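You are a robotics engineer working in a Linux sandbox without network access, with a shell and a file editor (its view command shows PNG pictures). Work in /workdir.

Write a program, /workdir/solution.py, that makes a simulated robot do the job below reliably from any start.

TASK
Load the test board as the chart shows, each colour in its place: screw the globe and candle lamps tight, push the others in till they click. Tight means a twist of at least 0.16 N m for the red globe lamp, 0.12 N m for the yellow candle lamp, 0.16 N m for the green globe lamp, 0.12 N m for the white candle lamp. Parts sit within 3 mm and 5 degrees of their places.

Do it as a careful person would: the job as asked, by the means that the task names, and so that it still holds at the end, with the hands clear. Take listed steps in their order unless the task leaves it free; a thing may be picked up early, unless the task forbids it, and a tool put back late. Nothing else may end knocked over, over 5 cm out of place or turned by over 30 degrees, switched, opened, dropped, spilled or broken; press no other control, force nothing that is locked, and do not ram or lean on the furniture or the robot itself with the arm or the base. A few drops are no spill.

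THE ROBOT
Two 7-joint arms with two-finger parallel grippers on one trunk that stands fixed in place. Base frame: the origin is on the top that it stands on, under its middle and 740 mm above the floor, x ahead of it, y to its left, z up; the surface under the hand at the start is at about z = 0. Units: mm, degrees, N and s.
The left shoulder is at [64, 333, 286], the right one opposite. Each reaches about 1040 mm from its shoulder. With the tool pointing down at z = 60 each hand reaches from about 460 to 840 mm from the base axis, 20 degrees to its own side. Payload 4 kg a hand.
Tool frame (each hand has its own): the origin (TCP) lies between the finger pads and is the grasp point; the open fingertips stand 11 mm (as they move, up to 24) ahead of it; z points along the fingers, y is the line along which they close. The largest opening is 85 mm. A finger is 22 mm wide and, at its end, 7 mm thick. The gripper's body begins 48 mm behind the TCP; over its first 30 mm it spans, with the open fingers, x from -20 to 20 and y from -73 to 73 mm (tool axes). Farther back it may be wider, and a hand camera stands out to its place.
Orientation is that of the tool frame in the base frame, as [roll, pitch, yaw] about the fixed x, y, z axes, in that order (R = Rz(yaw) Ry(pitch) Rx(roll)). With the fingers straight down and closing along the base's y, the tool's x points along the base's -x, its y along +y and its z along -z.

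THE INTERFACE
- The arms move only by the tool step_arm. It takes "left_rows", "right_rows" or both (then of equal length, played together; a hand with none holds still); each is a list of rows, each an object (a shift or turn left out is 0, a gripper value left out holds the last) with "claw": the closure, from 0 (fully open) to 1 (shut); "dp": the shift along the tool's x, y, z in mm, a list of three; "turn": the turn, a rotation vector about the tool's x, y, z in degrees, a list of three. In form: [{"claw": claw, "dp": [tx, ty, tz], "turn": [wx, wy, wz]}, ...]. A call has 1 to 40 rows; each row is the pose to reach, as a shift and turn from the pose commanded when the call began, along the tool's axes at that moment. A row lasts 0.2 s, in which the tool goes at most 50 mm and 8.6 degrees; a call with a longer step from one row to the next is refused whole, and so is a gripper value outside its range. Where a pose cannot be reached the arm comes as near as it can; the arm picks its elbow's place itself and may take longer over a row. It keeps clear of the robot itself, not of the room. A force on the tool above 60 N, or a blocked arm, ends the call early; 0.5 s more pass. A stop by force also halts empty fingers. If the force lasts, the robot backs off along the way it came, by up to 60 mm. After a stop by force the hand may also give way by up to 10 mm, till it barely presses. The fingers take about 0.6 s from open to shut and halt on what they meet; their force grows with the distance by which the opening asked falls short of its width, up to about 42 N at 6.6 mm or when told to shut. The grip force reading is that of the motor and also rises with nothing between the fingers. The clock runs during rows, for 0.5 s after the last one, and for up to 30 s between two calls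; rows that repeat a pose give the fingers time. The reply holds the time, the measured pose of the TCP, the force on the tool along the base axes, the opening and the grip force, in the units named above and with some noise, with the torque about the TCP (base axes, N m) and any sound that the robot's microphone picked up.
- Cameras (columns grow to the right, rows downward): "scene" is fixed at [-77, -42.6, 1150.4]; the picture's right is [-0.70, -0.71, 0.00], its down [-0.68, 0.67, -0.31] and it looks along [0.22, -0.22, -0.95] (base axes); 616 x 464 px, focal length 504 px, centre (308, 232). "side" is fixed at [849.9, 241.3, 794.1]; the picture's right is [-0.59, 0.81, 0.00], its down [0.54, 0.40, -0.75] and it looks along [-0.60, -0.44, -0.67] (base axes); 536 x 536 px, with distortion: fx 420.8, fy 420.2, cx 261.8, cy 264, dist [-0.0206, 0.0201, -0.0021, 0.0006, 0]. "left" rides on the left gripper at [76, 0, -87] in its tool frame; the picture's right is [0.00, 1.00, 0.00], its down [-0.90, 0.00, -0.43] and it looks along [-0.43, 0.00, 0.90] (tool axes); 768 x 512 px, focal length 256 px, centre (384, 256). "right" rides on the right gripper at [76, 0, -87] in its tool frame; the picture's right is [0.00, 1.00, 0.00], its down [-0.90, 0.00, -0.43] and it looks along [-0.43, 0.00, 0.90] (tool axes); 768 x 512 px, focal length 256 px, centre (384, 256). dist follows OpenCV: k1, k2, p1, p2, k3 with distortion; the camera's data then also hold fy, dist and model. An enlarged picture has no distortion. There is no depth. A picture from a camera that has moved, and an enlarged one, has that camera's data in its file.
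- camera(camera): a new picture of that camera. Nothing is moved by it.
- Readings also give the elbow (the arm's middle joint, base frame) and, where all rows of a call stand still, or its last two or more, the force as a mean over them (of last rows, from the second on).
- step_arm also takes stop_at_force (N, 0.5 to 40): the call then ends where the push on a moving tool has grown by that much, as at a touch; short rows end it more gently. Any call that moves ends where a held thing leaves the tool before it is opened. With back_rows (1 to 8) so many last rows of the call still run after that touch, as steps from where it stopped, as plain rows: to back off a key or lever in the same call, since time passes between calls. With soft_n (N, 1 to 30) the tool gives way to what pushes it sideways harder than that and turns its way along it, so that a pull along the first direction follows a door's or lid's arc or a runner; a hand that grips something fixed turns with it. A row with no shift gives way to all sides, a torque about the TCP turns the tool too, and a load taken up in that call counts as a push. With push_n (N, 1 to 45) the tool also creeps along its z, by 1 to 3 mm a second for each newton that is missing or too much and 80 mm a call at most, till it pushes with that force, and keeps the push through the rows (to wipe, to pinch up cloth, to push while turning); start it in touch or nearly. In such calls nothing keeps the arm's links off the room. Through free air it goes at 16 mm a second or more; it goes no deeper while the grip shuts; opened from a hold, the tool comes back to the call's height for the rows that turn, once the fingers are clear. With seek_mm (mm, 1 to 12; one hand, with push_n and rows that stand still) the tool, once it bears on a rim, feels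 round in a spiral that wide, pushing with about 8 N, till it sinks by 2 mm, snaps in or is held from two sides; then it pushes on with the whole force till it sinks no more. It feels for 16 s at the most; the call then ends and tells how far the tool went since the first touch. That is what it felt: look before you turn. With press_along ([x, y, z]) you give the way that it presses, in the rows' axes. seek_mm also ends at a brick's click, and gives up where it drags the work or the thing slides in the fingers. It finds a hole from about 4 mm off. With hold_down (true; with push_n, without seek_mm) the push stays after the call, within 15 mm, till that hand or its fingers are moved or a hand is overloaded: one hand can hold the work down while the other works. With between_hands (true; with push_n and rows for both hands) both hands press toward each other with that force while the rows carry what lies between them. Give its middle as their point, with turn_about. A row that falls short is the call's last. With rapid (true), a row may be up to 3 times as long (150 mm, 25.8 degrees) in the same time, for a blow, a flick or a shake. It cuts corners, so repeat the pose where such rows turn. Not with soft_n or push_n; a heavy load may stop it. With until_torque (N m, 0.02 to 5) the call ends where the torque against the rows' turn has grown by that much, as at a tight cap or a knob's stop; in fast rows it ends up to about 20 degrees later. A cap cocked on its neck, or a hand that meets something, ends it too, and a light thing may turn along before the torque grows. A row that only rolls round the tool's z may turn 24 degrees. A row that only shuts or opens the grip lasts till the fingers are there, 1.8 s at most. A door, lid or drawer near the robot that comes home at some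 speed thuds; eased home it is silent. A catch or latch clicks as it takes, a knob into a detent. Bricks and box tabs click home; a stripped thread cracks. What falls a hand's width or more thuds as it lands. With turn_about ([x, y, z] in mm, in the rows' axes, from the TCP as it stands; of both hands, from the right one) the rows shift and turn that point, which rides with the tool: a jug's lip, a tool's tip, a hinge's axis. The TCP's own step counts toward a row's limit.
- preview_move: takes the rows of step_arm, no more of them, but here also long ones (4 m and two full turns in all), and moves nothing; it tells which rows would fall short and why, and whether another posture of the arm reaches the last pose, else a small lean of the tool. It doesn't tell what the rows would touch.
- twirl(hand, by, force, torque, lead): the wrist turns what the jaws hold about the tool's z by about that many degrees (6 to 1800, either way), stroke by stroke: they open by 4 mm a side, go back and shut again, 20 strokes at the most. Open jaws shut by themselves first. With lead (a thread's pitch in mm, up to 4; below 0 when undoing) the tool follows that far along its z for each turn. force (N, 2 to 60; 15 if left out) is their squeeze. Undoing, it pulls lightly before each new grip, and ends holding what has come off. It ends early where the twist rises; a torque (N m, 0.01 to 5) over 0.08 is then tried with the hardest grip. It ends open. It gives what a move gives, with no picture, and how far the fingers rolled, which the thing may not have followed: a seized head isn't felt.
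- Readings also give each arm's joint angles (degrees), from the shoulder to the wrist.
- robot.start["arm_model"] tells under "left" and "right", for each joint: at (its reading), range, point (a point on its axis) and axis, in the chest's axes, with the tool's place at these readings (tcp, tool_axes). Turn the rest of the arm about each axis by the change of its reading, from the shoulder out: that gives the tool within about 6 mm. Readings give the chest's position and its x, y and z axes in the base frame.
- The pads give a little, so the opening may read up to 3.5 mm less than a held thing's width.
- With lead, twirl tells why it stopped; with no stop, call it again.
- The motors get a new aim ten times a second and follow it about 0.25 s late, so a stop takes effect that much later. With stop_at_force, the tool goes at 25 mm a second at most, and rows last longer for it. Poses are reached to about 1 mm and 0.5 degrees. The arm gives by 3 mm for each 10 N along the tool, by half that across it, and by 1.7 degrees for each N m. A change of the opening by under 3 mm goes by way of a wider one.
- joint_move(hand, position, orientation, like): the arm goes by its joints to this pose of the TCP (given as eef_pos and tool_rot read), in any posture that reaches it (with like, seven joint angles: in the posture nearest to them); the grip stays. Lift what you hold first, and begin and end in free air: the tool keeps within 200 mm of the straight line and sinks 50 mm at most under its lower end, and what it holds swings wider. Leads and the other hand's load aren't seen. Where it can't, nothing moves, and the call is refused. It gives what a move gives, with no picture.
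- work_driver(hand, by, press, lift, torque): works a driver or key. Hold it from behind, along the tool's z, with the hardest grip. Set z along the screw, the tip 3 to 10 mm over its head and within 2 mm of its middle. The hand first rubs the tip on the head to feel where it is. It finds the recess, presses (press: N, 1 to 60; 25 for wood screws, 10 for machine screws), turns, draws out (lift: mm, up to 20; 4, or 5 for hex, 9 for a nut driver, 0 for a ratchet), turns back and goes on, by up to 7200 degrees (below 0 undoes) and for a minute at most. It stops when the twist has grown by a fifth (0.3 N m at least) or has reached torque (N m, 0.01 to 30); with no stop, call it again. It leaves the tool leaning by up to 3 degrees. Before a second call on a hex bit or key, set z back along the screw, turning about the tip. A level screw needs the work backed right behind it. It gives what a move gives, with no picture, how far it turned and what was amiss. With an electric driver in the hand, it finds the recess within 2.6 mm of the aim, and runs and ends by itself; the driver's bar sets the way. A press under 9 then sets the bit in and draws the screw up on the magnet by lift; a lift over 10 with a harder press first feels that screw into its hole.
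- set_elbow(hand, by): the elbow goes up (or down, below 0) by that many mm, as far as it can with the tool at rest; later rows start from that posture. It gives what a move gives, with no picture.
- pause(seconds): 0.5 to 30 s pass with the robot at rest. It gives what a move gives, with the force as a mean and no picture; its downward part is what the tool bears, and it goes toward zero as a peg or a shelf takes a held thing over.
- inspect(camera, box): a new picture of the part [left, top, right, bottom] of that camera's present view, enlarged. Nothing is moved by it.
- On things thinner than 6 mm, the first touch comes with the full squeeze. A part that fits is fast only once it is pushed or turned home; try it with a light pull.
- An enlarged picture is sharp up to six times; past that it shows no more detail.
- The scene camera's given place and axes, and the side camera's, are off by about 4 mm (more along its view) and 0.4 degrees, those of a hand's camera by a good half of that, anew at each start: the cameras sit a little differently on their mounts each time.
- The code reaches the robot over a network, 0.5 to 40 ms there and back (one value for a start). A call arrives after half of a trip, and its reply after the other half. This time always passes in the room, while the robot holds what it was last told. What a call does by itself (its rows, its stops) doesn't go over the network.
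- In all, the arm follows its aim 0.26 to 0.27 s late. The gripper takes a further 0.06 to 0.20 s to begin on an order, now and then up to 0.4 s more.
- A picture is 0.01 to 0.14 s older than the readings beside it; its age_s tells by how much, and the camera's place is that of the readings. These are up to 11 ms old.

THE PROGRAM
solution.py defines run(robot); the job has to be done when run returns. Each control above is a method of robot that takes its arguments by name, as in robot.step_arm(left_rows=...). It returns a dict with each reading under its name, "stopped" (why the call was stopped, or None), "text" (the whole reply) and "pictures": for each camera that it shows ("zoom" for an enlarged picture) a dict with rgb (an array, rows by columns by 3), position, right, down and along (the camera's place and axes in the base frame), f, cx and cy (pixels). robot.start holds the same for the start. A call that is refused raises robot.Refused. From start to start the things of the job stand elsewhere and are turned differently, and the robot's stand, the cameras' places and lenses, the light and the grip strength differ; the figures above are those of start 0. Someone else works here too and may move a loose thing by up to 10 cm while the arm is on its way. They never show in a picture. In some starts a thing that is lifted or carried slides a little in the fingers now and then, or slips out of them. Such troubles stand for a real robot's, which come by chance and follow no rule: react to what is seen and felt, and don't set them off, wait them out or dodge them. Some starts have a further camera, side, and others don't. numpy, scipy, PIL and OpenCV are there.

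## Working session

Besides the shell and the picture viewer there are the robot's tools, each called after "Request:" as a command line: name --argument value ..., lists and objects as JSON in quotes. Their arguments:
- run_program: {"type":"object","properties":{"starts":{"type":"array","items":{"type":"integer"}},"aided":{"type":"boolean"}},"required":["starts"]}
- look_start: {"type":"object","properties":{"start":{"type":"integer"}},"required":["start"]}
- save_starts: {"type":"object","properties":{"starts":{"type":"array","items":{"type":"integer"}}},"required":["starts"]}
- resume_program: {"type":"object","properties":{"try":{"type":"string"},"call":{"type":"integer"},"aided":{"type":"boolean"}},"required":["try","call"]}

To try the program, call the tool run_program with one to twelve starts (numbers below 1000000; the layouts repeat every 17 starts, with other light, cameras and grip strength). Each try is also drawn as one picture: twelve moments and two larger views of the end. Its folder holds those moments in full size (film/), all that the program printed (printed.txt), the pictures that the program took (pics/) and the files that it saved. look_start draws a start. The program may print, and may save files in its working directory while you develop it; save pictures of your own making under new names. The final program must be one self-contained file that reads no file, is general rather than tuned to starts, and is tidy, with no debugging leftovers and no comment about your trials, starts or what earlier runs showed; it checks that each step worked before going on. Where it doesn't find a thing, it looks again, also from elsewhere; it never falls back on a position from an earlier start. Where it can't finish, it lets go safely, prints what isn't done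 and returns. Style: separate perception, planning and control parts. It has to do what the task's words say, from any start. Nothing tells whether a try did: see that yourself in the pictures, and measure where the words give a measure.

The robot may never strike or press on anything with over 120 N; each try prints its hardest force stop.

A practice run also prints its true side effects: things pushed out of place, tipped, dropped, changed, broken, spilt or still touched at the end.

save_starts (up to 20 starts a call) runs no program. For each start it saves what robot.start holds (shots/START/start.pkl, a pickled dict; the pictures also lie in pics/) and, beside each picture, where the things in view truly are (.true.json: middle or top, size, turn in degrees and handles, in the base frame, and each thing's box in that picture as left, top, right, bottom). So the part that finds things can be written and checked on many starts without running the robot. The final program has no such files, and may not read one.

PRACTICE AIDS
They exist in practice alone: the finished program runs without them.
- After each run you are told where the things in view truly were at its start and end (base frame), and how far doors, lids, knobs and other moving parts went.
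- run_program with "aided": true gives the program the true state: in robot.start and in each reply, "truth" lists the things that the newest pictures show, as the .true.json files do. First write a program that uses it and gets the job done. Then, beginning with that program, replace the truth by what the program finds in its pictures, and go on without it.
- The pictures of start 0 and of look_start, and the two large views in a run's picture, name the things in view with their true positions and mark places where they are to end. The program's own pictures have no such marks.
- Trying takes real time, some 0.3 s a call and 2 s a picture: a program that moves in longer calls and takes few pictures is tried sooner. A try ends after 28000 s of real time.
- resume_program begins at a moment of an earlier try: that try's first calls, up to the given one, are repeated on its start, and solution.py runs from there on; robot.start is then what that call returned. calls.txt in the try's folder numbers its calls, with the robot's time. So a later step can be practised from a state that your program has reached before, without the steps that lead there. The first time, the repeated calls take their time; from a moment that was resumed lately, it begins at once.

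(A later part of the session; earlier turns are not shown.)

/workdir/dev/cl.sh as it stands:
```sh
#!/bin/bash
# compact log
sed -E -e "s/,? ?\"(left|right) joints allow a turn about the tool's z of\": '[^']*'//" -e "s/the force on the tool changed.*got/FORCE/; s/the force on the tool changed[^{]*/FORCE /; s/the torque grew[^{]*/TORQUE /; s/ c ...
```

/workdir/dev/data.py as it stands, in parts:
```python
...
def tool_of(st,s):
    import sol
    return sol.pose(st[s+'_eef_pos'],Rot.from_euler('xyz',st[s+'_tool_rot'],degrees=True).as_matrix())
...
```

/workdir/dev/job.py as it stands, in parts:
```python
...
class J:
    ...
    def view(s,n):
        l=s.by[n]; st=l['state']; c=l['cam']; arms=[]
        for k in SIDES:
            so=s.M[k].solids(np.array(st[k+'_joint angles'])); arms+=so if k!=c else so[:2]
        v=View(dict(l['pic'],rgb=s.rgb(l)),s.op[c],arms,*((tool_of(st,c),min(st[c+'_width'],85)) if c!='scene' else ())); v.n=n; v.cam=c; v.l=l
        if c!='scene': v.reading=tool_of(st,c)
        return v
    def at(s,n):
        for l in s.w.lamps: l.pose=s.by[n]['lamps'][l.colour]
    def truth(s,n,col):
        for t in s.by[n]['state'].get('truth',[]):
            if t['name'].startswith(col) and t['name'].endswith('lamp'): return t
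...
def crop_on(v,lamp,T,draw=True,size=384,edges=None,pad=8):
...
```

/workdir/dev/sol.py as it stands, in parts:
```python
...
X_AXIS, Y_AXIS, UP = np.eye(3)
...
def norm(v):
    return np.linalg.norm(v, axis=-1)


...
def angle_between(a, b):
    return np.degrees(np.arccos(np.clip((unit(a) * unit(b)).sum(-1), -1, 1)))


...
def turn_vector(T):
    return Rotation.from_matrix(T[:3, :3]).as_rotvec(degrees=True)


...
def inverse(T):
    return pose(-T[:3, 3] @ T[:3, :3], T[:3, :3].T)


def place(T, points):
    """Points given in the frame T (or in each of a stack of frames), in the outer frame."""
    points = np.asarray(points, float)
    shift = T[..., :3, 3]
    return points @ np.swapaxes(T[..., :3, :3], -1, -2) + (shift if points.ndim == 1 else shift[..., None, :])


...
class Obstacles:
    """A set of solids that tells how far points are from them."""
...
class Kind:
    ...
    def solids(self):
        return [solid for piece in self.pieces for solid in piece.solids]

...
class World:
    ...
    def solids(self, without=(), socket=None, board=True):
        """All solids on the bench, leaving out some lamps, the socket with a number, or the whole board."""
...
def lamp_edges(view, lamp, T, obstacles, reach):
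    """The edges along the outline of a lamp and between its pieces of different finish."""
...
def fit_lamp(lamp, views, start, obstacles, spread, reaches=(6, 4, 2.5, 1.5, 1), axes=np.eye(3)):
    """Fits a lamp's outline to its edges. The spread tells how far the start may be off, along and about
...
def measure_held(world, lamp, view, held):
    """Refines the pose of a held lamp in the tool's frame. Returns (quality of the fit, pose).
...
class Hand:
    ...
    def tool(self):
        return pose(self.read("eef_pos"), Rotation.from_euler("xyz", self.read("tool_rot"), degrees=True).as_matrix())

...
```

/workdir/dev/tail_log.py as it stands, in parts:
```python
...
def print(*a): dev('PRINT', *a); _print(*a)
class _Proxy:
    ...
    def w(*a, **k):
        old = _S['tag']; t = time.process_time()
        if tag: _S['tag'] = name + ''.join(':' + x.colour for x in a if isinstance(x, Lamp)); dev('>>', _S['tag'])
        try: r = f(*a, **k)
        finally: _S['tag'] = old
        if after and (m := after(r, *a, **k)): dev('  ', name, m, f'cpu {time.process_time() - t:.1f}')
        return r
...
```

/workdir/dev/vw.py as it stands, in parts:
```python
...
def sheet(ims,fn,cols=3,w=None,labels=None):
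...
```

Request:
run_program --starts '[1,4,11,16]' --aided true

```text
start 1: the program ran to its end; ended at 996 s after 526 calls; force stops 0; side effects: none; picture: runs/011_start1/film.png
truly, at the start (base frame, mm): blue spot lamp middle [359.0, -641.0, 24.0], turned 173.0 degrees; orange spot lamp middle [378.0, -65.0, 24.0], turned -115.0 degrees; pink capsule lamp middle [294.0, -343.0, 27.0], turned -108.0 degrees; purple capsule lamp middle [120.0, 17.0, 29.0], turned 95.0 degrees; red globe lamp middle [415.0, -315.0, 44.0], turned 7.0 degrees; yellow candle lamp middle [532.0, 244.0, 47.0], turned 15.0 degrees; green globe lamp middle [85.0, 169.0, 44.0], turned -37.0 degrees; white candle lamp middle [140.0, -419.0, 47.0], turned 80.0 degrees; black tube lamp middle [420.0, 58.0, 51.0], turned -20.0 degrees; teal tube lamp middle [407.0, -203.0, 51.0], turned 47.0 degrees; lamp carrier middle [329.0, -455.0, 13.0], turned -89.0 degrees; loading chart middle [573.0, -138.0, 133.0], turned -94.0 degrees; parts crate middle [620.0, -610.0, 45.0], turned -92.0 degrees; lamp carrier middle [310.0, 165.0, 13.0], turned -90.0 degrees
truly, at the end (base frame, mm): blue spot lamp middle [249.0, -120.0, 52.0], turned -90.0 degrees; orange spot lamp middle [249.0, -240.0, 52.0], turned -90.0 degrees; pink capsule lamp middle [249.0, -60.0, 57.0], turned 89.0 degrees; purple capsule lamp middle [249.0, -180.0, 57.0], turned 88.0 degrees; red globe lamp middle [287.0, -153.0, 42.0], turned 0.0 degrees; yellow candle lamp middle [325.0, -108.0, 75.0], turned -41.0 degrees; green globe lamp middle [325.0, -192.0, 72.0], turned -88.0 degrees; white candle lamp middle [325.0, -276.0, 75.0], turned -160.0 degrees; black tube lamp middle [249.0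, 0.0, 79.0], turned -90.0 degrees; teal tube lamp middle [249.0, -300.0, 79.0], turned 90.0 degrees
Setback: no clear way was found.
Setback: the red globe lamp did not get tight.
Setback: the arm fell short of a pose.
Setback: the arm fell short of a pose.
Setback: the arm fell short of a pose.
Setback: no way was found to move the red globe lamp.
Setback: no way was found to move the red globe lamp.
Setback: no way was found to move the red globe lamp.
Setback: no way was found to move the red globe lamp.
Setback: no way was found to move the red globe lamp.
Setback: no way was found to move the red globe lamp.
Not done: red globe lamp.

start 4: the program ran to its end; ended at 901 s after 468 calls; force stops 0; side effects: none; picture: runs/011_start4/film.png
truly, at the start (base frame, mm): blue spot lamp middle [198.0, -558.0, 24.0], turned 8.0 degrees; orange spot lamp middle [251.0, 63.0, 24.0], turned 73.0 degrees; pink capsule lamp middle [228.0, -624.0, 29.0], turned 109.0 degrees; purple capsule lamp middle [439.0, 118.0, 29.0], turned -120.0 degrees; red globe lamp middle [402.0, -296.0, 44.0], turned 64.0 degrees; yellow candle lamp middle [358.0, 309.0, 47.0], turned 54.0 degrees; green globe lamp middle [80.0, 107.0, 44.0], turned -18.0 degrees; white candle lamp middle [191.0, -461.0, 18.0], turned -152.0 degrees; black tube lamp middle [417.0, -55.0, 51.0], turned -15.0 degrees; teal tube lamp middle [412.0, -405.0, 51.0], turned -161.0 degrees; lamp carrier middle [310.0, 165.0, 13.0], turned -90.0 degrees; loading chart middle [580.0, -208.0, 133.0], turned -99.0 degrees; lamp carrier middle [310.0, -465.0, 13.0], turned -90.0 degrees
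truly, at the end (base frame, mm): blue spot lamp middle [249.0, -120.0, 52.0], turned -93.0 degrees; orange spot lamp middle [249.0, -240.0, 52.0], turned 90.0 degrees; pink capsule lamp middle [249.0, -60.0, 57.0], turned -90.0 degrees; purple capsule lamp middle [249.0, -180.0, 57.0], turned -90.0 degrees; red globe lamp middle [325.0, -24.0, 72.0], turned 112.0 degrees; yellow candle lamp middle [325.0, -108.0, 75.0], turned -5.0 degrees; green globe lamp middle [325.0, -192.0, 72.0], turned -79.0 degrees; white candle lamp middle [325.0, -276.0, 75.0], turned 122.0 degrees; black tube lamp middle [249.0, 0.0, 79.0], turned -90.0 degrees; teal tube lamp middle [249.0, -300.0, 79.0], turned -90.0 degrees
Setback: the blue spot lamp is no longer where it was.
All lamps are in their sockets.

start 11: the program ran to its end; ended at 953 s after 571 calls; force stops 0; side effects: none; picture: runs/011_start11/film.png
truly, at the start (base frame, mm): blue spot lamp middle [126.0, -187.0, 24.0], turned -1.0 degrees; orange spot lamp middle [309.0, 413.0, 30.0], turned 88.0 degrees; pink capsule lamp middle [407.0, 123.0, 29.0], turned -119.0 degrees; purple capsule lamp middle [420.0, 282.0, 29.0], turned -11.0 degrees; red globe lamp middle [404.0, -153.0, 44.0], turned 16.0 degrees; yellow candle lamp middle [374.0, 287.0, 47.0], turned 169.0 degrees; green globe lamp middle [344.0, 537.0, 44.0], turned -145.0 degrees; white candle lamp middle [180.0, 3.0, 47.0], turned 162.0 degrees; black tube lamp middle [423.0, 481.0, 51.0], turned -4.0 degrees; teal tube lamp middle [217.0, -155.0, 8.0], turned -178.0 degrees; loading chart middle [581.0, 77.0, 133.0], turned -100.0 degrees; lamp carrier middle [310.0, -215.0, 13.0], turned -90.0 degrees; lamp carrier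 middle [310.0, 415.0, 13.0], turned -90.0 degrees
truly, at the end (base frame, mm): blue spot lamp middle [249.0, 130.0, 52.0], turned 89.0 degrees; orange spot lamp middle [249.0, 10.0, 52.0], turned -92.0 degrees; pink capsule lamp middle [249.0, 190.0, 57.0], turned -89.0 degrees; purple capsule lamp middle [249.0, 70.0, 57.0], turned -93.0 degrees; red globe lamp middle [325.0, 226.0, 72.0], turned 49.0 degrees; yellow candle lamp middle [325.0, 142.0, 75.0], turned -158.0 degrees; green globe lamp middle [325.0, 58.0, 72.0], turned 129.0 degrees; white candle lamp middle [325.0, -26.0, 75.0], turned -172.0 degrees; black tube lamp middle [249.0, 250.0, 79.0], turned -91.0 degrees; teal tube lamp middle [249.0, -50.0, 79.0], turned -90.0 degrees
All lamps are in their sockets.

start 16: the program ran to its end; ended at 1271 s after 722 calls; force stops 0; side effects: none; picture: runs/011_start16/film.png
truly, at the start (base frame, mm): blue spot lamp middle [288.0, -355.0, 17.0], turned -40.0 degrees; orange spot lamp middle [386.0, 175.0, 24.0], turned 104.0 degrees; pink capsule lamp middle [152.0, -76.0, 29.0], turned 166.0 degrees; purple capsule lamp middle [145.0, 370.0, 29.0], turned 110.0 degrees; red globe lamp middle [320.0, -213.0, 44.0], turned -55.0 degrees; yellow candle lamp middle [115.0, 126.0, 47.0], turned 157.0 degrees; green globe lamp middle [450.0, 287.0, 44.0], turned 79.0 degrees; white candle lamp middle [228.0, -396.0, 47.0], turned 15.0 degrees; black tube lamp middle [141.0, 271.0, 51.0], turned -59.0 degrees; teal tube lamp middle [234.0, -279.0, 51.0], turned 53.0 degrees; loading chart middle [585.0, -82.0, 133.0], turned -82.0 degrees; lamp carrier middle [310.0, 315.0, 13.0], turned -90.0 degrees; lamp carrier middle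 [362.0, -328.0, 13.0], turned -94.0 degrees; parts crate middle [620.0, -460.0, 45.0], turned -92.0 degrees
truly, at the end (base frame, mm): blue spot lamp middle [249.0, 30.0, 52.0], turned 88.0 degrees; orange spot lamp middle [249.0, -90.0, 52.0], turned 91.0 degrees; pink capsule lamp middle [249.0, 90.0, 57.0], turned -90.0 degrees; purple capsule lamp middle [249.0, -30.0, 57.0], turned -90.0 degrees; red globe lamp middle [325.0, 126.0, 72.0], turned -21.0 degrees; yellow candle lamp middle [325.0, 42.0, 75.0], turned 125.0 degrees; green globe lamp middle [325.0, -42.0, 72.0], turned 29.0 degrees; white candle lamp middle [325.0, -126.0, 75.0], turned 160.0 degrees; black tube lamp middle [249.0, 150.0, 79.0], turned 90.0 degrees; teal tube lamp middle [249.0, -150.0, 79.0], turned 90.0 degrees
Setback: the blue spot lamp does not look home in its socket.
Setback: the arm fell short of a pose.
Setback: the arm fell short of a pose.
Setback: the arm fell short of a pose.
Setback: the black tube lamp did not click in.
Setback: the arm fell short of a pose.
Setback: the arm fell short of a pose.
All lamps are in their sockets.
```

```bash
cd /workdir; dev/cl.sh runs/011_start1/dev.txt | cut -c1-230 | sed -n '1,135p'
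```

```text
[0 0s] >> survey
[7 12s] r 6 {} p [303.5, -417.5, 340.9] w 85.2 F [-0.2, -0.7, -0.5] Tz -0.01 
[9 16s] r 17 {} p [347.5, -225.1, 337.9] w 85.2 F [0.2, 0.2, 0.9] Tz 0.01 
[11 18s] r 4 {} p [455.9, -330.5, 339.1] w 85.2 F [1.0, 0.0, 0.0] Tz -0.02 
[13 20s] r 7 {} p [225.6, -129.7, 339.7] w 85.2 F [0.5, 0.0, -0.4] Tz 0.03 
[14 22s] set_elbow {'right hand out of reach, approached as far as the arm can': 'row 1'}
[16 24s] r 6 {} p [472.4, -178.5, 338.0] w 85.2 F [0.3, 0.5, -0.8] Tz 0.02 
[19 28s] l 3 {} p [312.8, 375.9, 340.0] w 85.3 F [-0.4, 0.4, 1.0] Tz -0.01 
[21 31s] l 10 {} p [261.5, 162.6, 338.6] w 85.3 F [0.0, -0.1, 0.2] Tz 0.0 
[22 31s] >> board_views
[23 34s] l 6 {} p [256.5, -11.9, 164.1] w 85.3 F [-0.3, -0.6, -0.1] Tz 0.0 
[25 38s] l 12 {} p [259.5, -13.1, 158.2] w 85.3 F [-0.6, 0.3, -0.1] Tz -0.03 
[27 43s] l 21 {} p [298.3, -83.0, 159.6] w 85.3 F [-0.4, 0.3, -0.6] Tz -0.03 
[31 51s] r 12 {} p [283.0, -204.2, 153.8] w 85.2 F [-0.8, 0.1, 0.0] Tz -0.02 
[33 54s] r 12 {} p [286.3, -198.6, 243.7] w 85.2 F [-0.3, -0.4, 0.6] Tz 0.02 
[35 58s] r 18 {} p [305.1, -240.8, 158.6] w 85.2 F [-0.8, -0.7, 1.1] Tz -0.04 
[36 58s] calibrate [ 287.1 -150.1] -0.02 left[-0.5 0.6 0.6][-0.2 0.1 0. ] right[-0.4 1.1 -2.2][-0.1 0. 0. ] scene[ 0.4 -0.9 1.2][0.4 0.1 0. ]
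[36 58s] >> read_chart
[36 58s] find blue 0.71 tip [ 359. -641. 0.2] tilt 0.0 yaw -160.8 ERR(0) [-0. -0. -0.2] tilt 0 dyaw 26.2
[36 58s] find green 0.77 tip [ 85. 169.2 2.1] tilt 0.0 yaw -114.2 ERR(0) [-0. 0.2 2.1] tilt 0 dyaw -77.2
[36 58s] find orange 0.89 tip [378.1 -65.1 -0.3] tilt 0.0 yaw -135.1 ERR(0) [ 0.1 -0.1 -0.7] tilt 0 dyaw -20.1
[36 58s] find pink 0.98 tip [ 295. -366.1 10.8] tilt 54.7 yaw 82.9 ERR(0) [0.2 0.6 0.6] tilt 56 dyaw 10.9
[36 58s] find purple 0.78 tip [120.7 16.7 1.7] tilt 0.0 yaw 80.3 ERR(0) [ 0.7 -0.3 1.7] tilt 0 dyaw -14.7
[36 58s] find red 0.92 tip [ 414.8 -315.2 1.6] tilt 0.0 yaw -18.1 ERR(0) [-0.2 -0.2 1.6] tilt 0 dyaw -25.1
[36 58s] find teal 0.62 tip [ 406.7 -202.9 0.8] tilt 0.0 yaw -132.9 ERR(0) [-0.3 0.1 0.3] tilt 0 dyaw 0.1
[36 58s] find yellow 0.99 tip [532.1 243.8 1.9] tilt 0.0 yaw 145.1 ERR(0) [ 0.1 -0.2 2.1] tilt 0 dyaw -49.9
[36 58s] find black 0.94 tip [420.3 57.2 0.8] tilt 0.0 yaw 160.7 ERR(0) [ 0.3 -0.8 0.3] tilt 0 dyaw 0.7
[36 58s] find white 0.84 tip [ 139.6 -419.3 1.3] tilt 0.0 yaw -166.0 ERR(0) [-0.4 -0.3 1.6] tilt 0 dyaw -66.0
[36 58s] >> examine:red
[37 89s] r 2 {} p [359.6, -276.4, 159.3] w 85.2 F [-0.8, -0.7, -0.1] Tz 0.01 
[39 89s] measure_lamp red 1 q 0.59 tip [ 414.8 -314.5 1.2] tilt 0.0 yaw -18.1 ERR(0) [-0.2 0.5 1.2] tilt 0 dyaw -25.1
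[39 89s] plan_transfer right [ 150. -600.1 0. ] lean 0 w 48.5 open 70.5 at [ 0. 0. 70.7] cost 0.2
[39 89s] >> pick:red
[40 124s] r 21 {} p [400.6, -305.7, 161.8] w 71.2 F [-0.6, -0.3, -0.4] Tz -0.01 
[42 126s] measure_lamp red 2 q 0.60 tip [ 415.3 -314.7 0.8] tilt 0.0 yaw -18.1 ERR(0) [0.3 0.3 0.8] tilt 0 dyaw -25.1
[43 130s] r 13 {'stop_at_force': (4.0)} p [414.1, -314.3, 71.4] w 71.2 F [0.6, 0.2, -1.0] Tz -0.01 
[44 130s] measure_lamp red 3 q 0.59 tip [ 415.2 -314.7 0.7] tilt 0.0 yaw -18.1 ERR(0) [0.2 0.3 0.7] tilt 0 dyaw -25.1
[46 133s] r 1 {} p [415.4, -315.9, 71.5] w 48.3 F [0.8, -0.5, -0.3] Tz -0.02 
[47 134s] r 5 {'stop_at_force': np.int64(12)} p [415.1, -315.9, 91.5] w 48.3 F [-0.2, 0.4, -0.1] Tz 0.01 
[48 134s] measure_held red q 0.61 d [-0.2 0. -0.2] [-0.1 0. -0. ] tip [ 415.1 -315.2 20.7] tilt 0.1 yaw -18.0 ERR(0) [ 0.2 -0.2 0.7] tilt 0 dyaw -25.0
[48 134s] >> set_down
[48 134s] >> carry
[50 138s] measure_held red q 0.32 d [-0.6 0.4 -3.1] [-0.2 0.2 -0. ] tip [ 147.5 -597.6 41.3] tilt 0.3 yaw -18.2 ERR(0) [-0.3 1.5 -1.7] tilt 1 dyaw -25.2
[55 144s] r 10 {'stop_at_force': (2.5)} p [150.6, -602.1, 65.5] w 48.1 F [0.5, -1.0, 0.3] Tz 0.0 row 10: FORCE 
[56 145s] r 1 {} p [150.6, -602.0, 65.5] w 60.5 F [0.2, -0.2, -0.1] Tz 0.0 
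[57 147s] >> examine:red
[58 148s] r 3 {} p [112.0, -632.4, 160.0] w 85.2 F [-0.3, 0.5, 0.2] Tz 0.02 
[60 148s] measure_lamp red 1 q 0.61 tip [ 150.1 -601.8 1.2] tilt 0.0 yaw -18.1 ERR(0) [0.1 0.2 1.2] tilt 0 dyaw -25.1
[60 148s] plan_transfer right socket lean 0 w 48.5 open 70.5 at [ 0. 0. 70.7] cost 0.4
[60 148s] >> pick:red
[61 172s] r 14 {} p [149.9, -601.0, 122.3] w 70.3 F [-0.6, -0.5, 0.2] Tz 0.03 
[62 172s] measure_lamp red 2 q 0.57 tip [ 150. -602. 1.5] tilt 0.0 yaw -18.1 ERR(0) [0. 0. 1.5] tilt 0 dyaw -25.1
[63 176s] r 13 {'stop_at_force': (4.0)} p [150.6, -601.8, 72.4] w 70.3 F [0.1, 0.1, -0.4] Tz 0.01 
[64 176s] measure_lamp red 3 q 0.48 tip [ 150.2 -601.9 1. ] tilt 0.0 yaw -18.1 ERR(0) [0.2 0.1 1. ] tilt 0 dyaw -25.1
[66 178s] r 1 {} p [149.8, -602.4, 72.1] w 48.1 F [1.1, -0.5, 0.5] Tz 0.0 
[67 180s] r 6 {'stop_at_force': np.int64(12)} p [150.2, -601.4, 91.0] w 48.1 F [-0.5, -0.1, -0.2] Tz -0.01 
[68 180s] measure_held red q 0.51 d [ 0.1 -0.1 0.6] [0. 0.1 0. ] tip [ 150.1 -601.4 19.9] tilt 0.3 yaw -18.1 ERR(0) [ 0.3 -0.4 0.9] tilt 0 dyaw -25.1
[68 180s] >> carry
[68 180s] PRINT Setback: no clear way was found.
[68 180s] >> recover
[68 180s] >> set_down
[68 180s] >> carry
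[70 183s] measure_held red q 0.62 d [-0.1 -0.2 0.1] [0.1 0.1 0. ] tip [ 149.7 -602.4 40.6] tilt 0.3 yaw -18.1 ERR(0) [-0.2 -0.5 1.6] tilt 0 dyaw -25.1
[75 190s] r 11 {'stop_at_force': (2.5)} p [150.0, -601.3, 72.1] w 48.1 F [0.3, 0.6, 0.5] Tz 0.0 row 10: FORCE 
[76 190s] r 1 {} p [150.0, -601.2, 72.0] w 60.1 F [-0.2, -0.3, -0.8] Tz -0.02 
[78 193s] >> examine:red
[79 194s] r 3 {} p [212.9, -593.3, 161.3] w 85.2 F [-0.3, -0.2, 0.7] Tz -0.02 
[81 194s] measure_lamp red 1 q 0.57 tip [ 150.9 -601. 1.3] tilt 0.0 yaw -18.1 ERR(0) [-0.1 -0. 1.3] tilt 0 dyaw -25.1
[81 194s] plan_transfer right socket lean 0 w 48.5 open 70.5 at [ 0. 0. 70.7] cost 0.5
[82 214s] set_elbow {'right hand out of reach, approached as far as the arm can': 'row 1'}
[82 214s] >> pick:red
[83 216s] r 10 {} p [150.2, -600.2, 123.0] w 70.3 F [-0.3, -0.3, 0.3] Tz 0.03 
[84 216s] measure_lamp red 2 q 0.56 tip [ 150.3 -601.1 0.7] tilt 0.0 yaw -18.1 ERR(0) [-0.7 -0.1 0.7] tilt 0 dyaw -25.1
[85 220s] r 13 {'stop_at_force': (4.0)} p [150.8, -602.9, 69.8] w 70.3 F [0.3, 1.2, -0.6] Tz -0.03 
[86 220s] measure_lamp red 3 q 0.53 tip [ 150.2 -601.1 0.6] tilt 0.0 yaw -18.1 ERR(0) [-0.8 -0.1 0.6] tilt 0 dyaw -25.1
[88 223s] r 1 {} p [150.0, -600.5, 71.5] w 48.6 F [0.2, 0.2, -0.3] Tz 0.0 
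[89 224s] r 6 {'stop_at_force': np.int64(12)} p [149.2, -601.2, 91.3] w 48.6 F [0.8, 0.4, -1.2] Tz -0.06 
[90 224s] measure_held red q 0.51 d [ 0.4 -0.1 0.1] [ 0. 0.1 -0. ] tip [ 149.8 -602.1 20.4] tilt 0.2 yaw -18.1 ERR(0) [-0.3 0. 0.4] tilt 0 dyaw -25.1
[90 224s] >> carry
[92 234s] >> start_thread
[93 234s] measure_held red q 0.35 d [-17.5 -0.1 -2.6] [ 0.1 -13.6 0. ] tip [341.1 -33.1 83. ] tilt 13.3 yaw -164.6 ERR(0) [ 6.3 -4.1 -5.2] tilt 0 dyaw -24.6
[98 240s] r 10 {'stop_at_force': (4.0)} p [325.1, -24.4, 109.8] w 47.9 F [0.8, 0.2, 0.7] Tz -0.01 row 9: FORCE 
[98 240s] enter 0.7
[99 244s] r 15 {'until_torque': (0.15)} p [323.7, -24.2, 109.7] w 47.9 F [-1.8, -0.7, 3.8] Tz 0.03 
[100 245s] r 1 {} p [324.4, -24.0, 108.4] w 61.0 F [0.1, 0.0, -0.2] Tz 0.01 
[100 245s] >> screw_home:red
[100 245s] >> reach_round:red
[102 248s] set_elbow {'right hand out of reach, approached as far as the arm can': 'row 1'}
[103 251s] r 10 {} p [324.5, -24.3, 168.8] w 71.2 F [-1.1, -0.5, 0.5] Tz -0.04 
[105 255s] r 16 {'stop_at_force': (4.0)} p [325.7, -24.0, 109.2] w 71.2 F [0.1, 1.0, -0.1] Tz -0.02 
[108 258s] r 1 {} p [325.3, -23.7, 107.4] w 45.0 F [-0.1, -0.3, -0.1] Tz -0.03 
[109 259s] r 1 {} p [325.1, -23.9, 107.7] w 61.2 F [0.3, -0.4, -0.7] Tz -0.02 
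[109 259s] PRINT Setback: the red globe lamp did not get tight.
[109 259s] >> recover
[110 260s] >> find_again:red
[111 262s] r 5 {} p [342.8, 7.4, 339.7] w 85.2 F [-0.1, 0.0, 0.8] Tz -0.01 
[113 264s] r 6 {} p [501.5, 39.2, 339.7] w 85.2 F [-0.3, 0.7, 0.3] Tz -0.01 
[115 267s] r 12 {} p [623.3, -227.4, 340.2] w 85.2 F [-1.6, 0.5, 0.7] Tz 0.02 
[116 267s] find red 0.85 tip [ 275.9 -186.9 32. ] tilt 78.1 yaw 71.0 ERR(0) [-0.5 0.3 -0.9] tilt 78 dyaw 77.0
[116 267s] >> examine:green
[117 275s] r 13 {} p [225.4, 124.2, 163.7] w 85.2 F [-0.3, 1.0, -0.7] Tz -0.02 
[119 275s] measure_lamp green 1 q 0.58 tip [ 84.7 169.1 -0.1] tilt 0.0 yaw -114.2 ERR(0) [-0.3 0.1 -0.1] tilt 0 dyaw -77.2
[119 275s] plan_transfer right socket lean 0 w 48.5 open 70.5 at [ 0. 0. 70.7] cost 0.3
[119 275s] >> pick:green
[120 279s] r 13 {} p [85.0, 167.3, 120.8] w 70.3 F [0.6, -0.6, -0.1] Tz -0.02 
[121 279s] measure_lamp green 2 q 0.52 tip [ 84.6 169.1 -0.2] tilt 0.0 yaw -114.2 ERR(0) [-0.4 0.1 -0.2] tilt 0 dyaw -77.2
[123 284s] r 13 {'stop_at_force': (4.0)} p [83.9, 169.5, 69.2] w 70.3 F [0.8, 0.0, 0.2] Tz -0.02 
[124 284s] measure_lamp green 3 q 0.53 tip [ 84.7 169.1 -0. ] tilt 0.0 yaw -114.2 ERR(0) [-0.3 0.1 -0. ] tilt 0 dyaw -77.2
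[126 286s] r 1 {} p [85.2, 169.5, 70.7] w 48.2 F [0.6, -0.8, -0.2] Tz -0.04 
[127 288s] r 6 {'stop_at_force': np.int64(12)} p [84.3, 170.5, 91.3] w 48.2 F [0.5, -0.3, -0.8] Tz -0.01 
[128 288s] measure_held green q 0.55 d [-0.4 -0. -0. ] [-0. -0.2 0. ] tip [ 84.1 170.6 20.9] tilt 0.2 yaw -114.3 ERR(0) [-0. 0.5 -0.1] tilt 0 dyaw -77.3
[128 288s] >> carry
[129 293s] >> start_thread
[130 293s] measure_held green q 0.46 d [-0.2 0. -0.2] [ 0.1 -0. -0. ] tip [ 323.4 -195.1 79.8] tilt 0.4 yaw -165.1 ERR(0) [0.3 0.1 0.8] tilt 0 dyaw -77.1
[134 298s] r 10 {'stop_at_force': (4.0)} p [325.4, -192.3, 109.9] w 48.2 F [-0.5, -1.2, 0.4] Tz -0.04 row 8: FORCE 
[134 298s] enter 0.9
[135 302s] r 15 {'until_torque': (0.15)} p [324.8, -192.2, 109.0] w 48.2 F [0.2, -3.0, -2.6] Tz 0.03 
[136 303s] r 1 {} p [325.4, -191.0, 110.2] w 60.5 F [0.3, -0.2, -0.2] Tz -0.01 
[136 303s] >> screw_home:green
[139 307s] r 1 {} p [324.7, -192.0, 108.7] w 48.4 F [0.0, -0.2, 1.3] Tz 0.05 
[140 312s] r 20 {'until_torque': (0.1)} p [324.7, -192.2, 105.6] w 48.4 F [0.1, -0.5, 0.5] Tz -0.04 
[141 313s] r 1 {} p [324.4, -192.2, 105.4] w 60.9 F [-0.3, -0.7, -0.1] Tz 0.03 
[143 318s] r 1 {} p [325.1, -191.8, 105.8] w 48.5 F [-0.3, 0.0, 0.4] Tz -0.01 
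[144 323s] r 20 {'until_torque': (0.1)} p [324.9, -192.0, 102.8] w 48.5 F [-0.9, 0.4, 2.3] Tz 0.0 
[145 324s] r 1 {} p [324.2, -191.9, 102.0] w 60.9 F [0.7, 0.0, -0.7] Tz 0.0 
[147 330s] r 1 {} p [324.9, -192.1, 102.8] w 48.4 F [0.8, 0.0, 0.3] Tz -0.01 
[148 335s] r 20 {'until_torque': (0.1)} p [325.0, -192.1, 100.0] w 48.4 F [0.2, -0.1, 0.0] Tz -0.04 
[149 336s] r 1 {} p [325.0, -192.1, 100.0] w 60.5 F [0.8, 0.0, 0.0] Tz 0.02 
[151 342s] r 1 {} p [324.4, -192.2, 100.3] w 48.2 F [1.2, 2.0, 0.3] Tz -0.01 
[152 344s] r 20 {'until_torque': (0.1)} p [324.9, -192.1, 99.2] w 48.2 F [0.4, 0.2, -0.5] Tz -0.17 row 9: TORQUE 
[153 345s] twist_further 0.20
[154 347s] twist_further 0.19
[155 348s] twist_further 0.23
[156 350s] twist_further 0.30
[157 351s] twist_further 0.25
```

View /workdir/runs/011_start1/film.png

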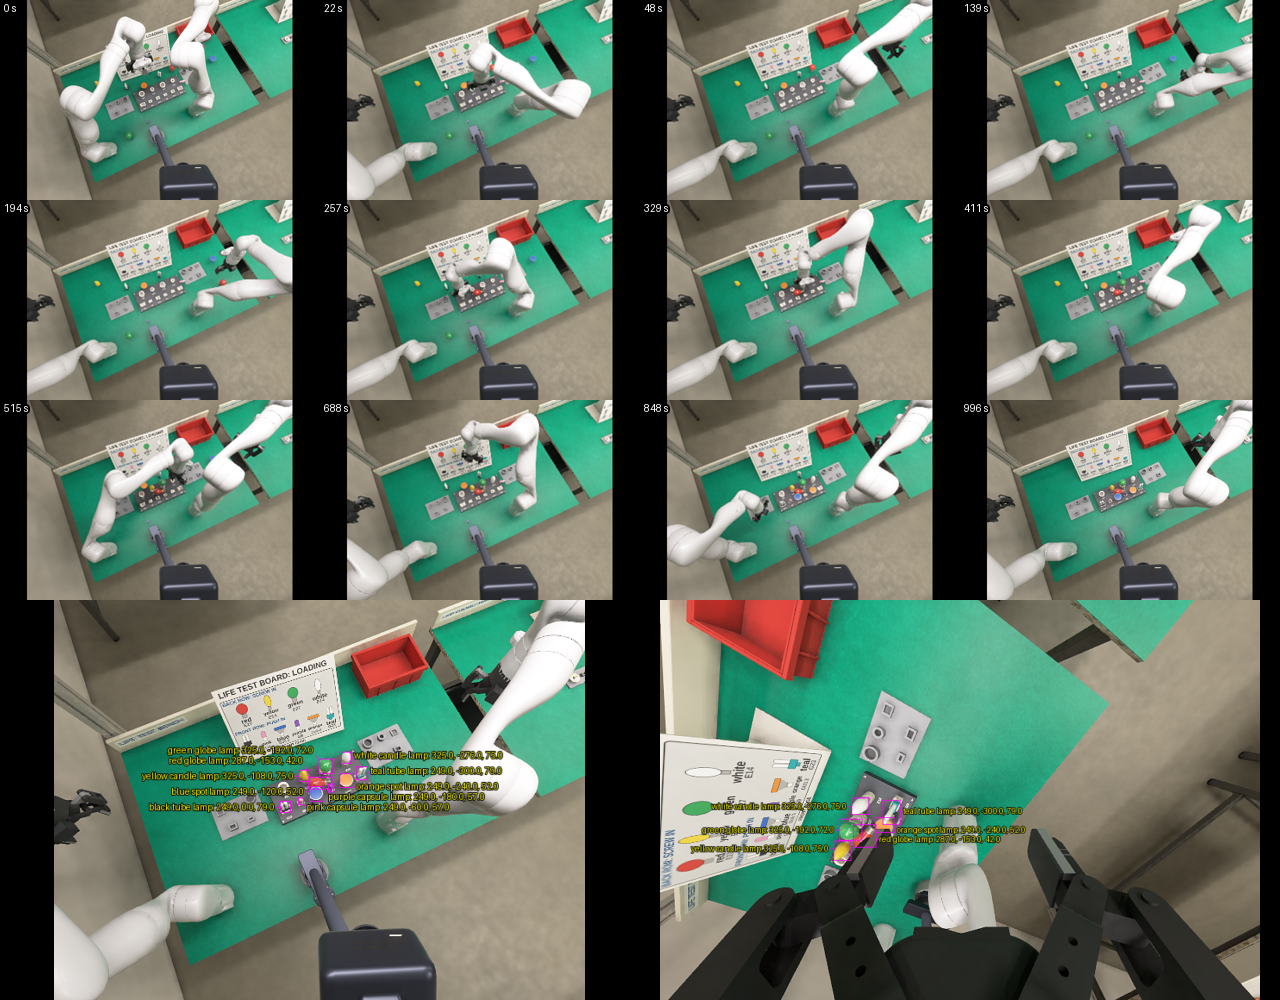

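```bash
cd /workdir/dev; cat h2.py; cat > h3.py <<'EOF'
from job import *
j=J(sys.argv[1]); ims=[]
for n in map(int,sys.argv[2:]):
    l=j.by[n]; v=j.view(n); j.at(n); col,held,wd=l['held']; lamp=j.L[col]
    q,h=measure_held(j.w,lamp,v,held); ob=Obstacles(j.w.solids(without=[lamp]))
    q0,T0=fit_lamp(lamp,[v],v.tool@held,ob,(0.5,0.3,0.5,0.5,0.7,0.7),(1.5,1,1),v.tool[:3,:3])
    print(n,col,round(q0,2),round(q,2),h[:3,3]-held[:3,3],turn_vector(h@inverse(held)))
    ims+=[crop_on(v,lamp,v.tool@held,False),crop_on(v,lamp,v.tool@held,edges=lamp_edges(v,lamp,v.tool@held,ob,1.5)),crop_on(v,lamp,v.tool@h,edges=lamp_edges(v,lamp,v.tool@h,ob,1))]
sheet(ims,'/workdir/v/a.png',3)
EOF
python h3.py 011_start1 50 93; grep -h measure_held ../runs/011_*/dev.txt | awk '{print}' | sed -E 's/ +/ /g; s/measure_held //; s/tip \[[^]]*\]//; s/ cpu.*//' | awk '{ if ($5<0.42 || 1) print }' | python -c "
import sys,re,numpy as np
for l in sys.stdin:
    v=[np.array(x.split(),float) for x in re.findall(r'\[([-0-9. ]+)\]',l.split('s]')[1])]
    if len(v)>2 and (abs(v[0]).max()>1.6 or abs(v[2][:2]).max()>1.5): print(l.strip())
"; grep -h measure_held ../runs/011_*/dev.txt | wc -l
```

```text
from job import *
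j=J(sys.argv[1]); w=j.w
def err(l,T,t):
    c=l.kind.corners; return f"{place(T,(c.min(0)+c.max(0))/2)-t['centre']} t{angle_between(T[:3,2],UP):.1f}/{t['tilt']} y{wrap(heading(T[:3,0])-t['yaw'],180):.0f}"
prev=None; ims=[]; held0=None
for l in j.log:
    if l['key']!='zoom': continue
    tag=l['tag'].split(':'); n=l['n']
    if not l['held']: prev=l; held0=None; continue
    c=l['held'][0]; L=j.L[c]; t=j.truth(n,c); j.at(n); v=j.view(n)
    if held0 is None:
        tp=j.truth(prev['n'],c)
        if tp['tilt']: continue
        T0=j.true_pose(prev['n'],c); 
        if abs(wrap(heading(T0[:3,0])-heading(L.pose[:3,0])))>90: T0=T0@turn(UP*180)
        held0=l['held'][1]@inverse(L.pose)@T0; k=0
    k+=1
    if k>2: continue
    ob=Obstacles(w.solids(without=[L])); ax=v.tool[:3,:3]
    out=f"{n} {c:6s}"
    for slide in (0,6):
        T=raised(v.tool@held0,slide)
        q0,A=fit_lamp(L,[v],T,ob,(.5,.3,.5,.5,.7,.7),(1.5,1,1),ax); q1,B=fit_lamp(L,[v],T,ob,(1,.3,5,.5,1.5,.7),axes=ax)
        out+=(f" prior {err(L,T,t)} tight {q0:.2f} {err(L,A,t)}" if not slide else f"\n        slid: tight {q0:.2f}")+f" loose {q1:.2f} {err(L,B,t)}"
        if not slide: ims.append(crop_on(v,L,A,True,320,lamp_edges(v,L,A,ob,1)))
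    print(out)
sheet(ims[:20],'../v/a.png',5)
50 red 0.28 0.32 [-0.6  0.4 -3.1] [-0.2  0.2 -0. ]
93 red 0.16 0.35 [-17.5  -0.1  -2.6] [  0.1 -13.6   0. ]
[50 138s] red q 0.32 d [-0.6 0.4 -3.1] [-0.2 0.2 -0. ]  tilt 0.3 yaw -18.2 ERR(0) [-0.3 1.5 -1.7] tilt 1 dyaw -25.2
[93 234s] red q 0.35 d [-17.5 -0.1 -2.6] [ 0.1 -13.6 0. ]  tilt 13.3 yaw -164.6 ERR(0) [ 6.3 -4.1 -5.2] tilt 0 dyaw -24.6
[348 716s] pink q 0.54 d [0.9 0.1 2.7] [-0.1 0.6 0. ]  tilt 0.4 yaw -90.0 ERR(0) [ 0.8 -0.2 0.4] tilt 1 dyaw 1.0
[380 760s] blue q 0.58 d [-0.1 -0. 2.9] [ 0. -0.7 -0.1]  tilt 0.6 yaw 89.7 ERR(0) [-0.4 -0.3 0.3] tilt 1 dyaw -0.3
[134 249s] green q 0.47 d [-0.3 -0. -4.8] [-0.1 0.1 0. ]  tilt 0.2 yaw 89.9 ERR(0) [-1.2 0.3 0.2] tilt 0 dyaw -39.1
[425 743s] teal q 0.74 d [0.3 0. 0.3] [ 0. 0.2 -0.1]  tilt 0.2 yaw 90.1 ERR(0) [ 1.8 -0.1 0.2] tilt 1 dyaw 0.1
[436 756s] blue q 0.44 d [-0.2 -0.3 4. ] [0.1 2.3 0.1]  tilt 58.1 yaw -35.4 ERR(0) [ 3. 2. -1.8] tilt 60 dyaw 1.6
[571 987s] black q 0.48 d [4.3 0. 3. ] [-0.1 2.9 -0.2]  tilt 2.9 yaw -59.0 ERR(0) [-1.5 2.4 0.5] tilt 1 dyaw -0.0
[573 990s] black q 0.47 d [ 1.7 -0. -2.8] [ 0.1 -0.4 0.2]  tilt 0.6 yaw -89.9 ERR(0) [0.3 2.4 2.7] tilt 3 dyaw 0.1
[580 996s] black q 0.51 d [ 0.1 -0. -0. ] [ 0.1 -0.1 0.2]  tilt 0.2 yaw -90.0 ERR(0) [0.1 3.1 3.5] tilt 2 dyaw 0.0
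[588 1019s] black q 0.49 d [ 1.6 -0. -2.8] [ 0.1 -0.3 0.1]  tilt 0.5 yaw -90.5 ERR(0) [0.5 2.5 5.2] tilt 2 dyaw -0.5
[594 1024s] black q 0.68 d [-0. 0. -0.] [-0.1 0.1 -0.1]  tilt 0.1 yaw -80.8 ERR(0) [-0.4 2.8 4.5] tilt 2 dyaw 0.2
[601 1030s] black q 0.44 d [-3.2 -0. 5. ] [0.1 0.4 0.1]  tilt 0.7 yaw -98.7 ERR(0) [ 0.5 2. -0.4] tilt 2 dyaw 0.3
[609 1054s] black q 0.40 d [ 1.5 0. -2.8] [ 0. -0.6 0. ]  tilt 0.8 yaw -90.9 ERR(0) [ 0.3 2. -0.7] tilt 3 dyaw -0.9
[615 1063s] black q 0.37 d [ 0. -0. 0.] [0. 0. 0.1]  tilt 0.6 yaw -82.0 ERR(0) [ 0.3 3.2 -0.7] tilt 4 dyaw 0.0
[620 1070s] black q 0.34 d [0. 0. 0.] [-0.1 -0.8 -0.2]  tilt 0.4 yaw -98.2 ERR(0) [ 0.7 4.9 -1. ] tilt 6 dyaw -0.2
[628 1094s] black q 0.45 d [-12. 0. -9.1] [ -0.2 -10.6 -0.3]  tilt 11.0 yaw -72.1 ERR(0) [-0.5 -0.2 -2.9] tilt 11 dyaw -0.1
[636 1120s] black q 0.47 d [-0.6 0. -4.1] [ 0.1 -0.6 0. ]  tilt 0.7 yaw -59.1 ERR(0) [ 0.8 -1. -1.9] tilt 6 dyaw -1.1
110
```

View /workdir/v/a.png

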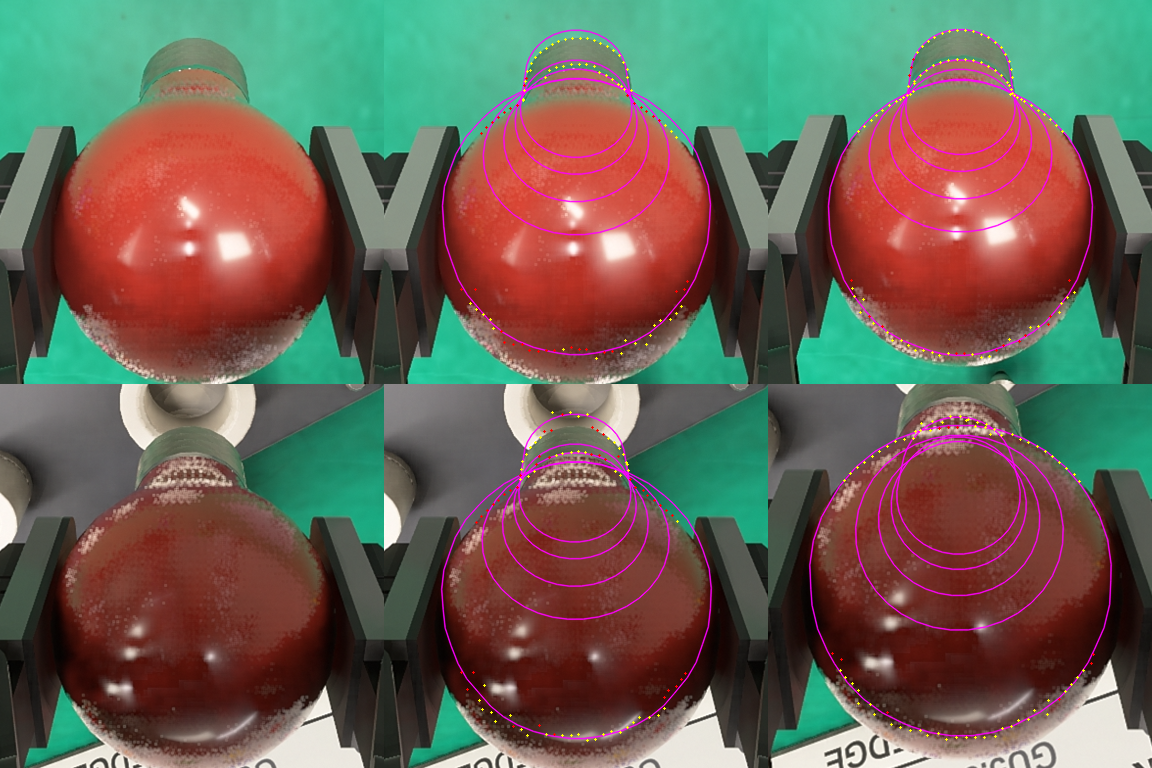

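```bash
cd /workdir/dev; cat > h4.py <<'EOF'
from job import *
for run in sys.argv[1:]:
    j=J(run); prev=None; o=[]
    for l in j.log:
        if l['key']!='zoom': continue
        if not l['held']: prev=l; last=None; continue
        c=l['held'][0]; t=j.truth(l['n'],c)
        if last is None:
            tp=j.truth(prev['n'],c); L=j.L[c]; cc=L.kind.corners
            last=place(l['held'][1]@inverse(l['lamps'][c]),tp['centre']) if tp else None; ltilt=tp and tp['tilt']; lw=l['held'][2]
        if not t or last is None: continue
        T=tool_of(l['state'],l['cam']); p=place(inverse(T),t['centre']); w=l['state'][l['cam']+'_width']
        if norm(p-last)>1.9: o.append(f"{l['n']} {c} {l['tag']} tool-frame d {p-last} world d {T[:3,:3]@(p-last)} tilt {t['tilt']} lean {angle_between(T[:3,2],-UP):.0f} w {lw}->{w}")
        last=p; lw=w
    print(run); print('\n'.join(o))
EOF
python h4.py 010_start0 011_start1 011_start4 011_start11 011_start16
```

```text
010_start0
234 blue plug_in tool-frame d [-2.7 -0.4 -0.2] world d [-2.6 -0.3  0.5] tilt 8 lean 7 w 49.4->49.4
275 blue pick:blue tool-frame d [-0.6 -1.   1.6] world d [-1.3  0.9 -1.1] tilt 58 lean 26 w 48.3->49.1
355 teal pick:teal tool-frame d [ 0.5 -0.4  2. ] world d [ 0.5  0.2 -2.1] tilt 0 lean 25 w 12.4->12.3
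595 green pick:green tool-frame d [-0.1  0.9  2.6] world d [-0.3  0.9 -2.6] tilt 0 lean 0 w 48.5->48.3
011_start1
50 red set_down tool-frame d [ 0.8 -0.3 -5.5] world d [ 0.3 -0.8  5.5] tilt 1 lean 0 w 48.3->48.1
93 red start_thread tool-frame d [ 0.2  0.7 -7. ] world d [0.2 0.6 7. ] tilt 0 lean 1 w 48.6->47.9
348 pink plug_in tool-frame d [ 0.8 -0.3  1.8] world d [ 0.1 -1.  -1.7] tilt 1 lean 54 w 16.2->16.2
380 blue plug_in tool-frame d [1.1 0.1 2.8] world d [ 0.4 -0.2 -3. ] tilt 1 lean 12 w 48.1->48.1
011_start4

011_start11
134 green start_thread tool-frame d [ 0.6  0.9 -4.9] world d [1.  0.  4.9] tilt 0 lean 0 w 48.3->47.8
011_start16
609 black plug_in tool-frame d [ 2.1  0.  -2.6] world d [0.  0.3 3.4] tilt 3 lean 33 w 12.0->12.0
636 black set_down tool-frame d [ 0.3 -0.8 -1.8] world d [-0.1 -1.3  1.4] tilt 6 lean 45 w 12.0->12.0
```

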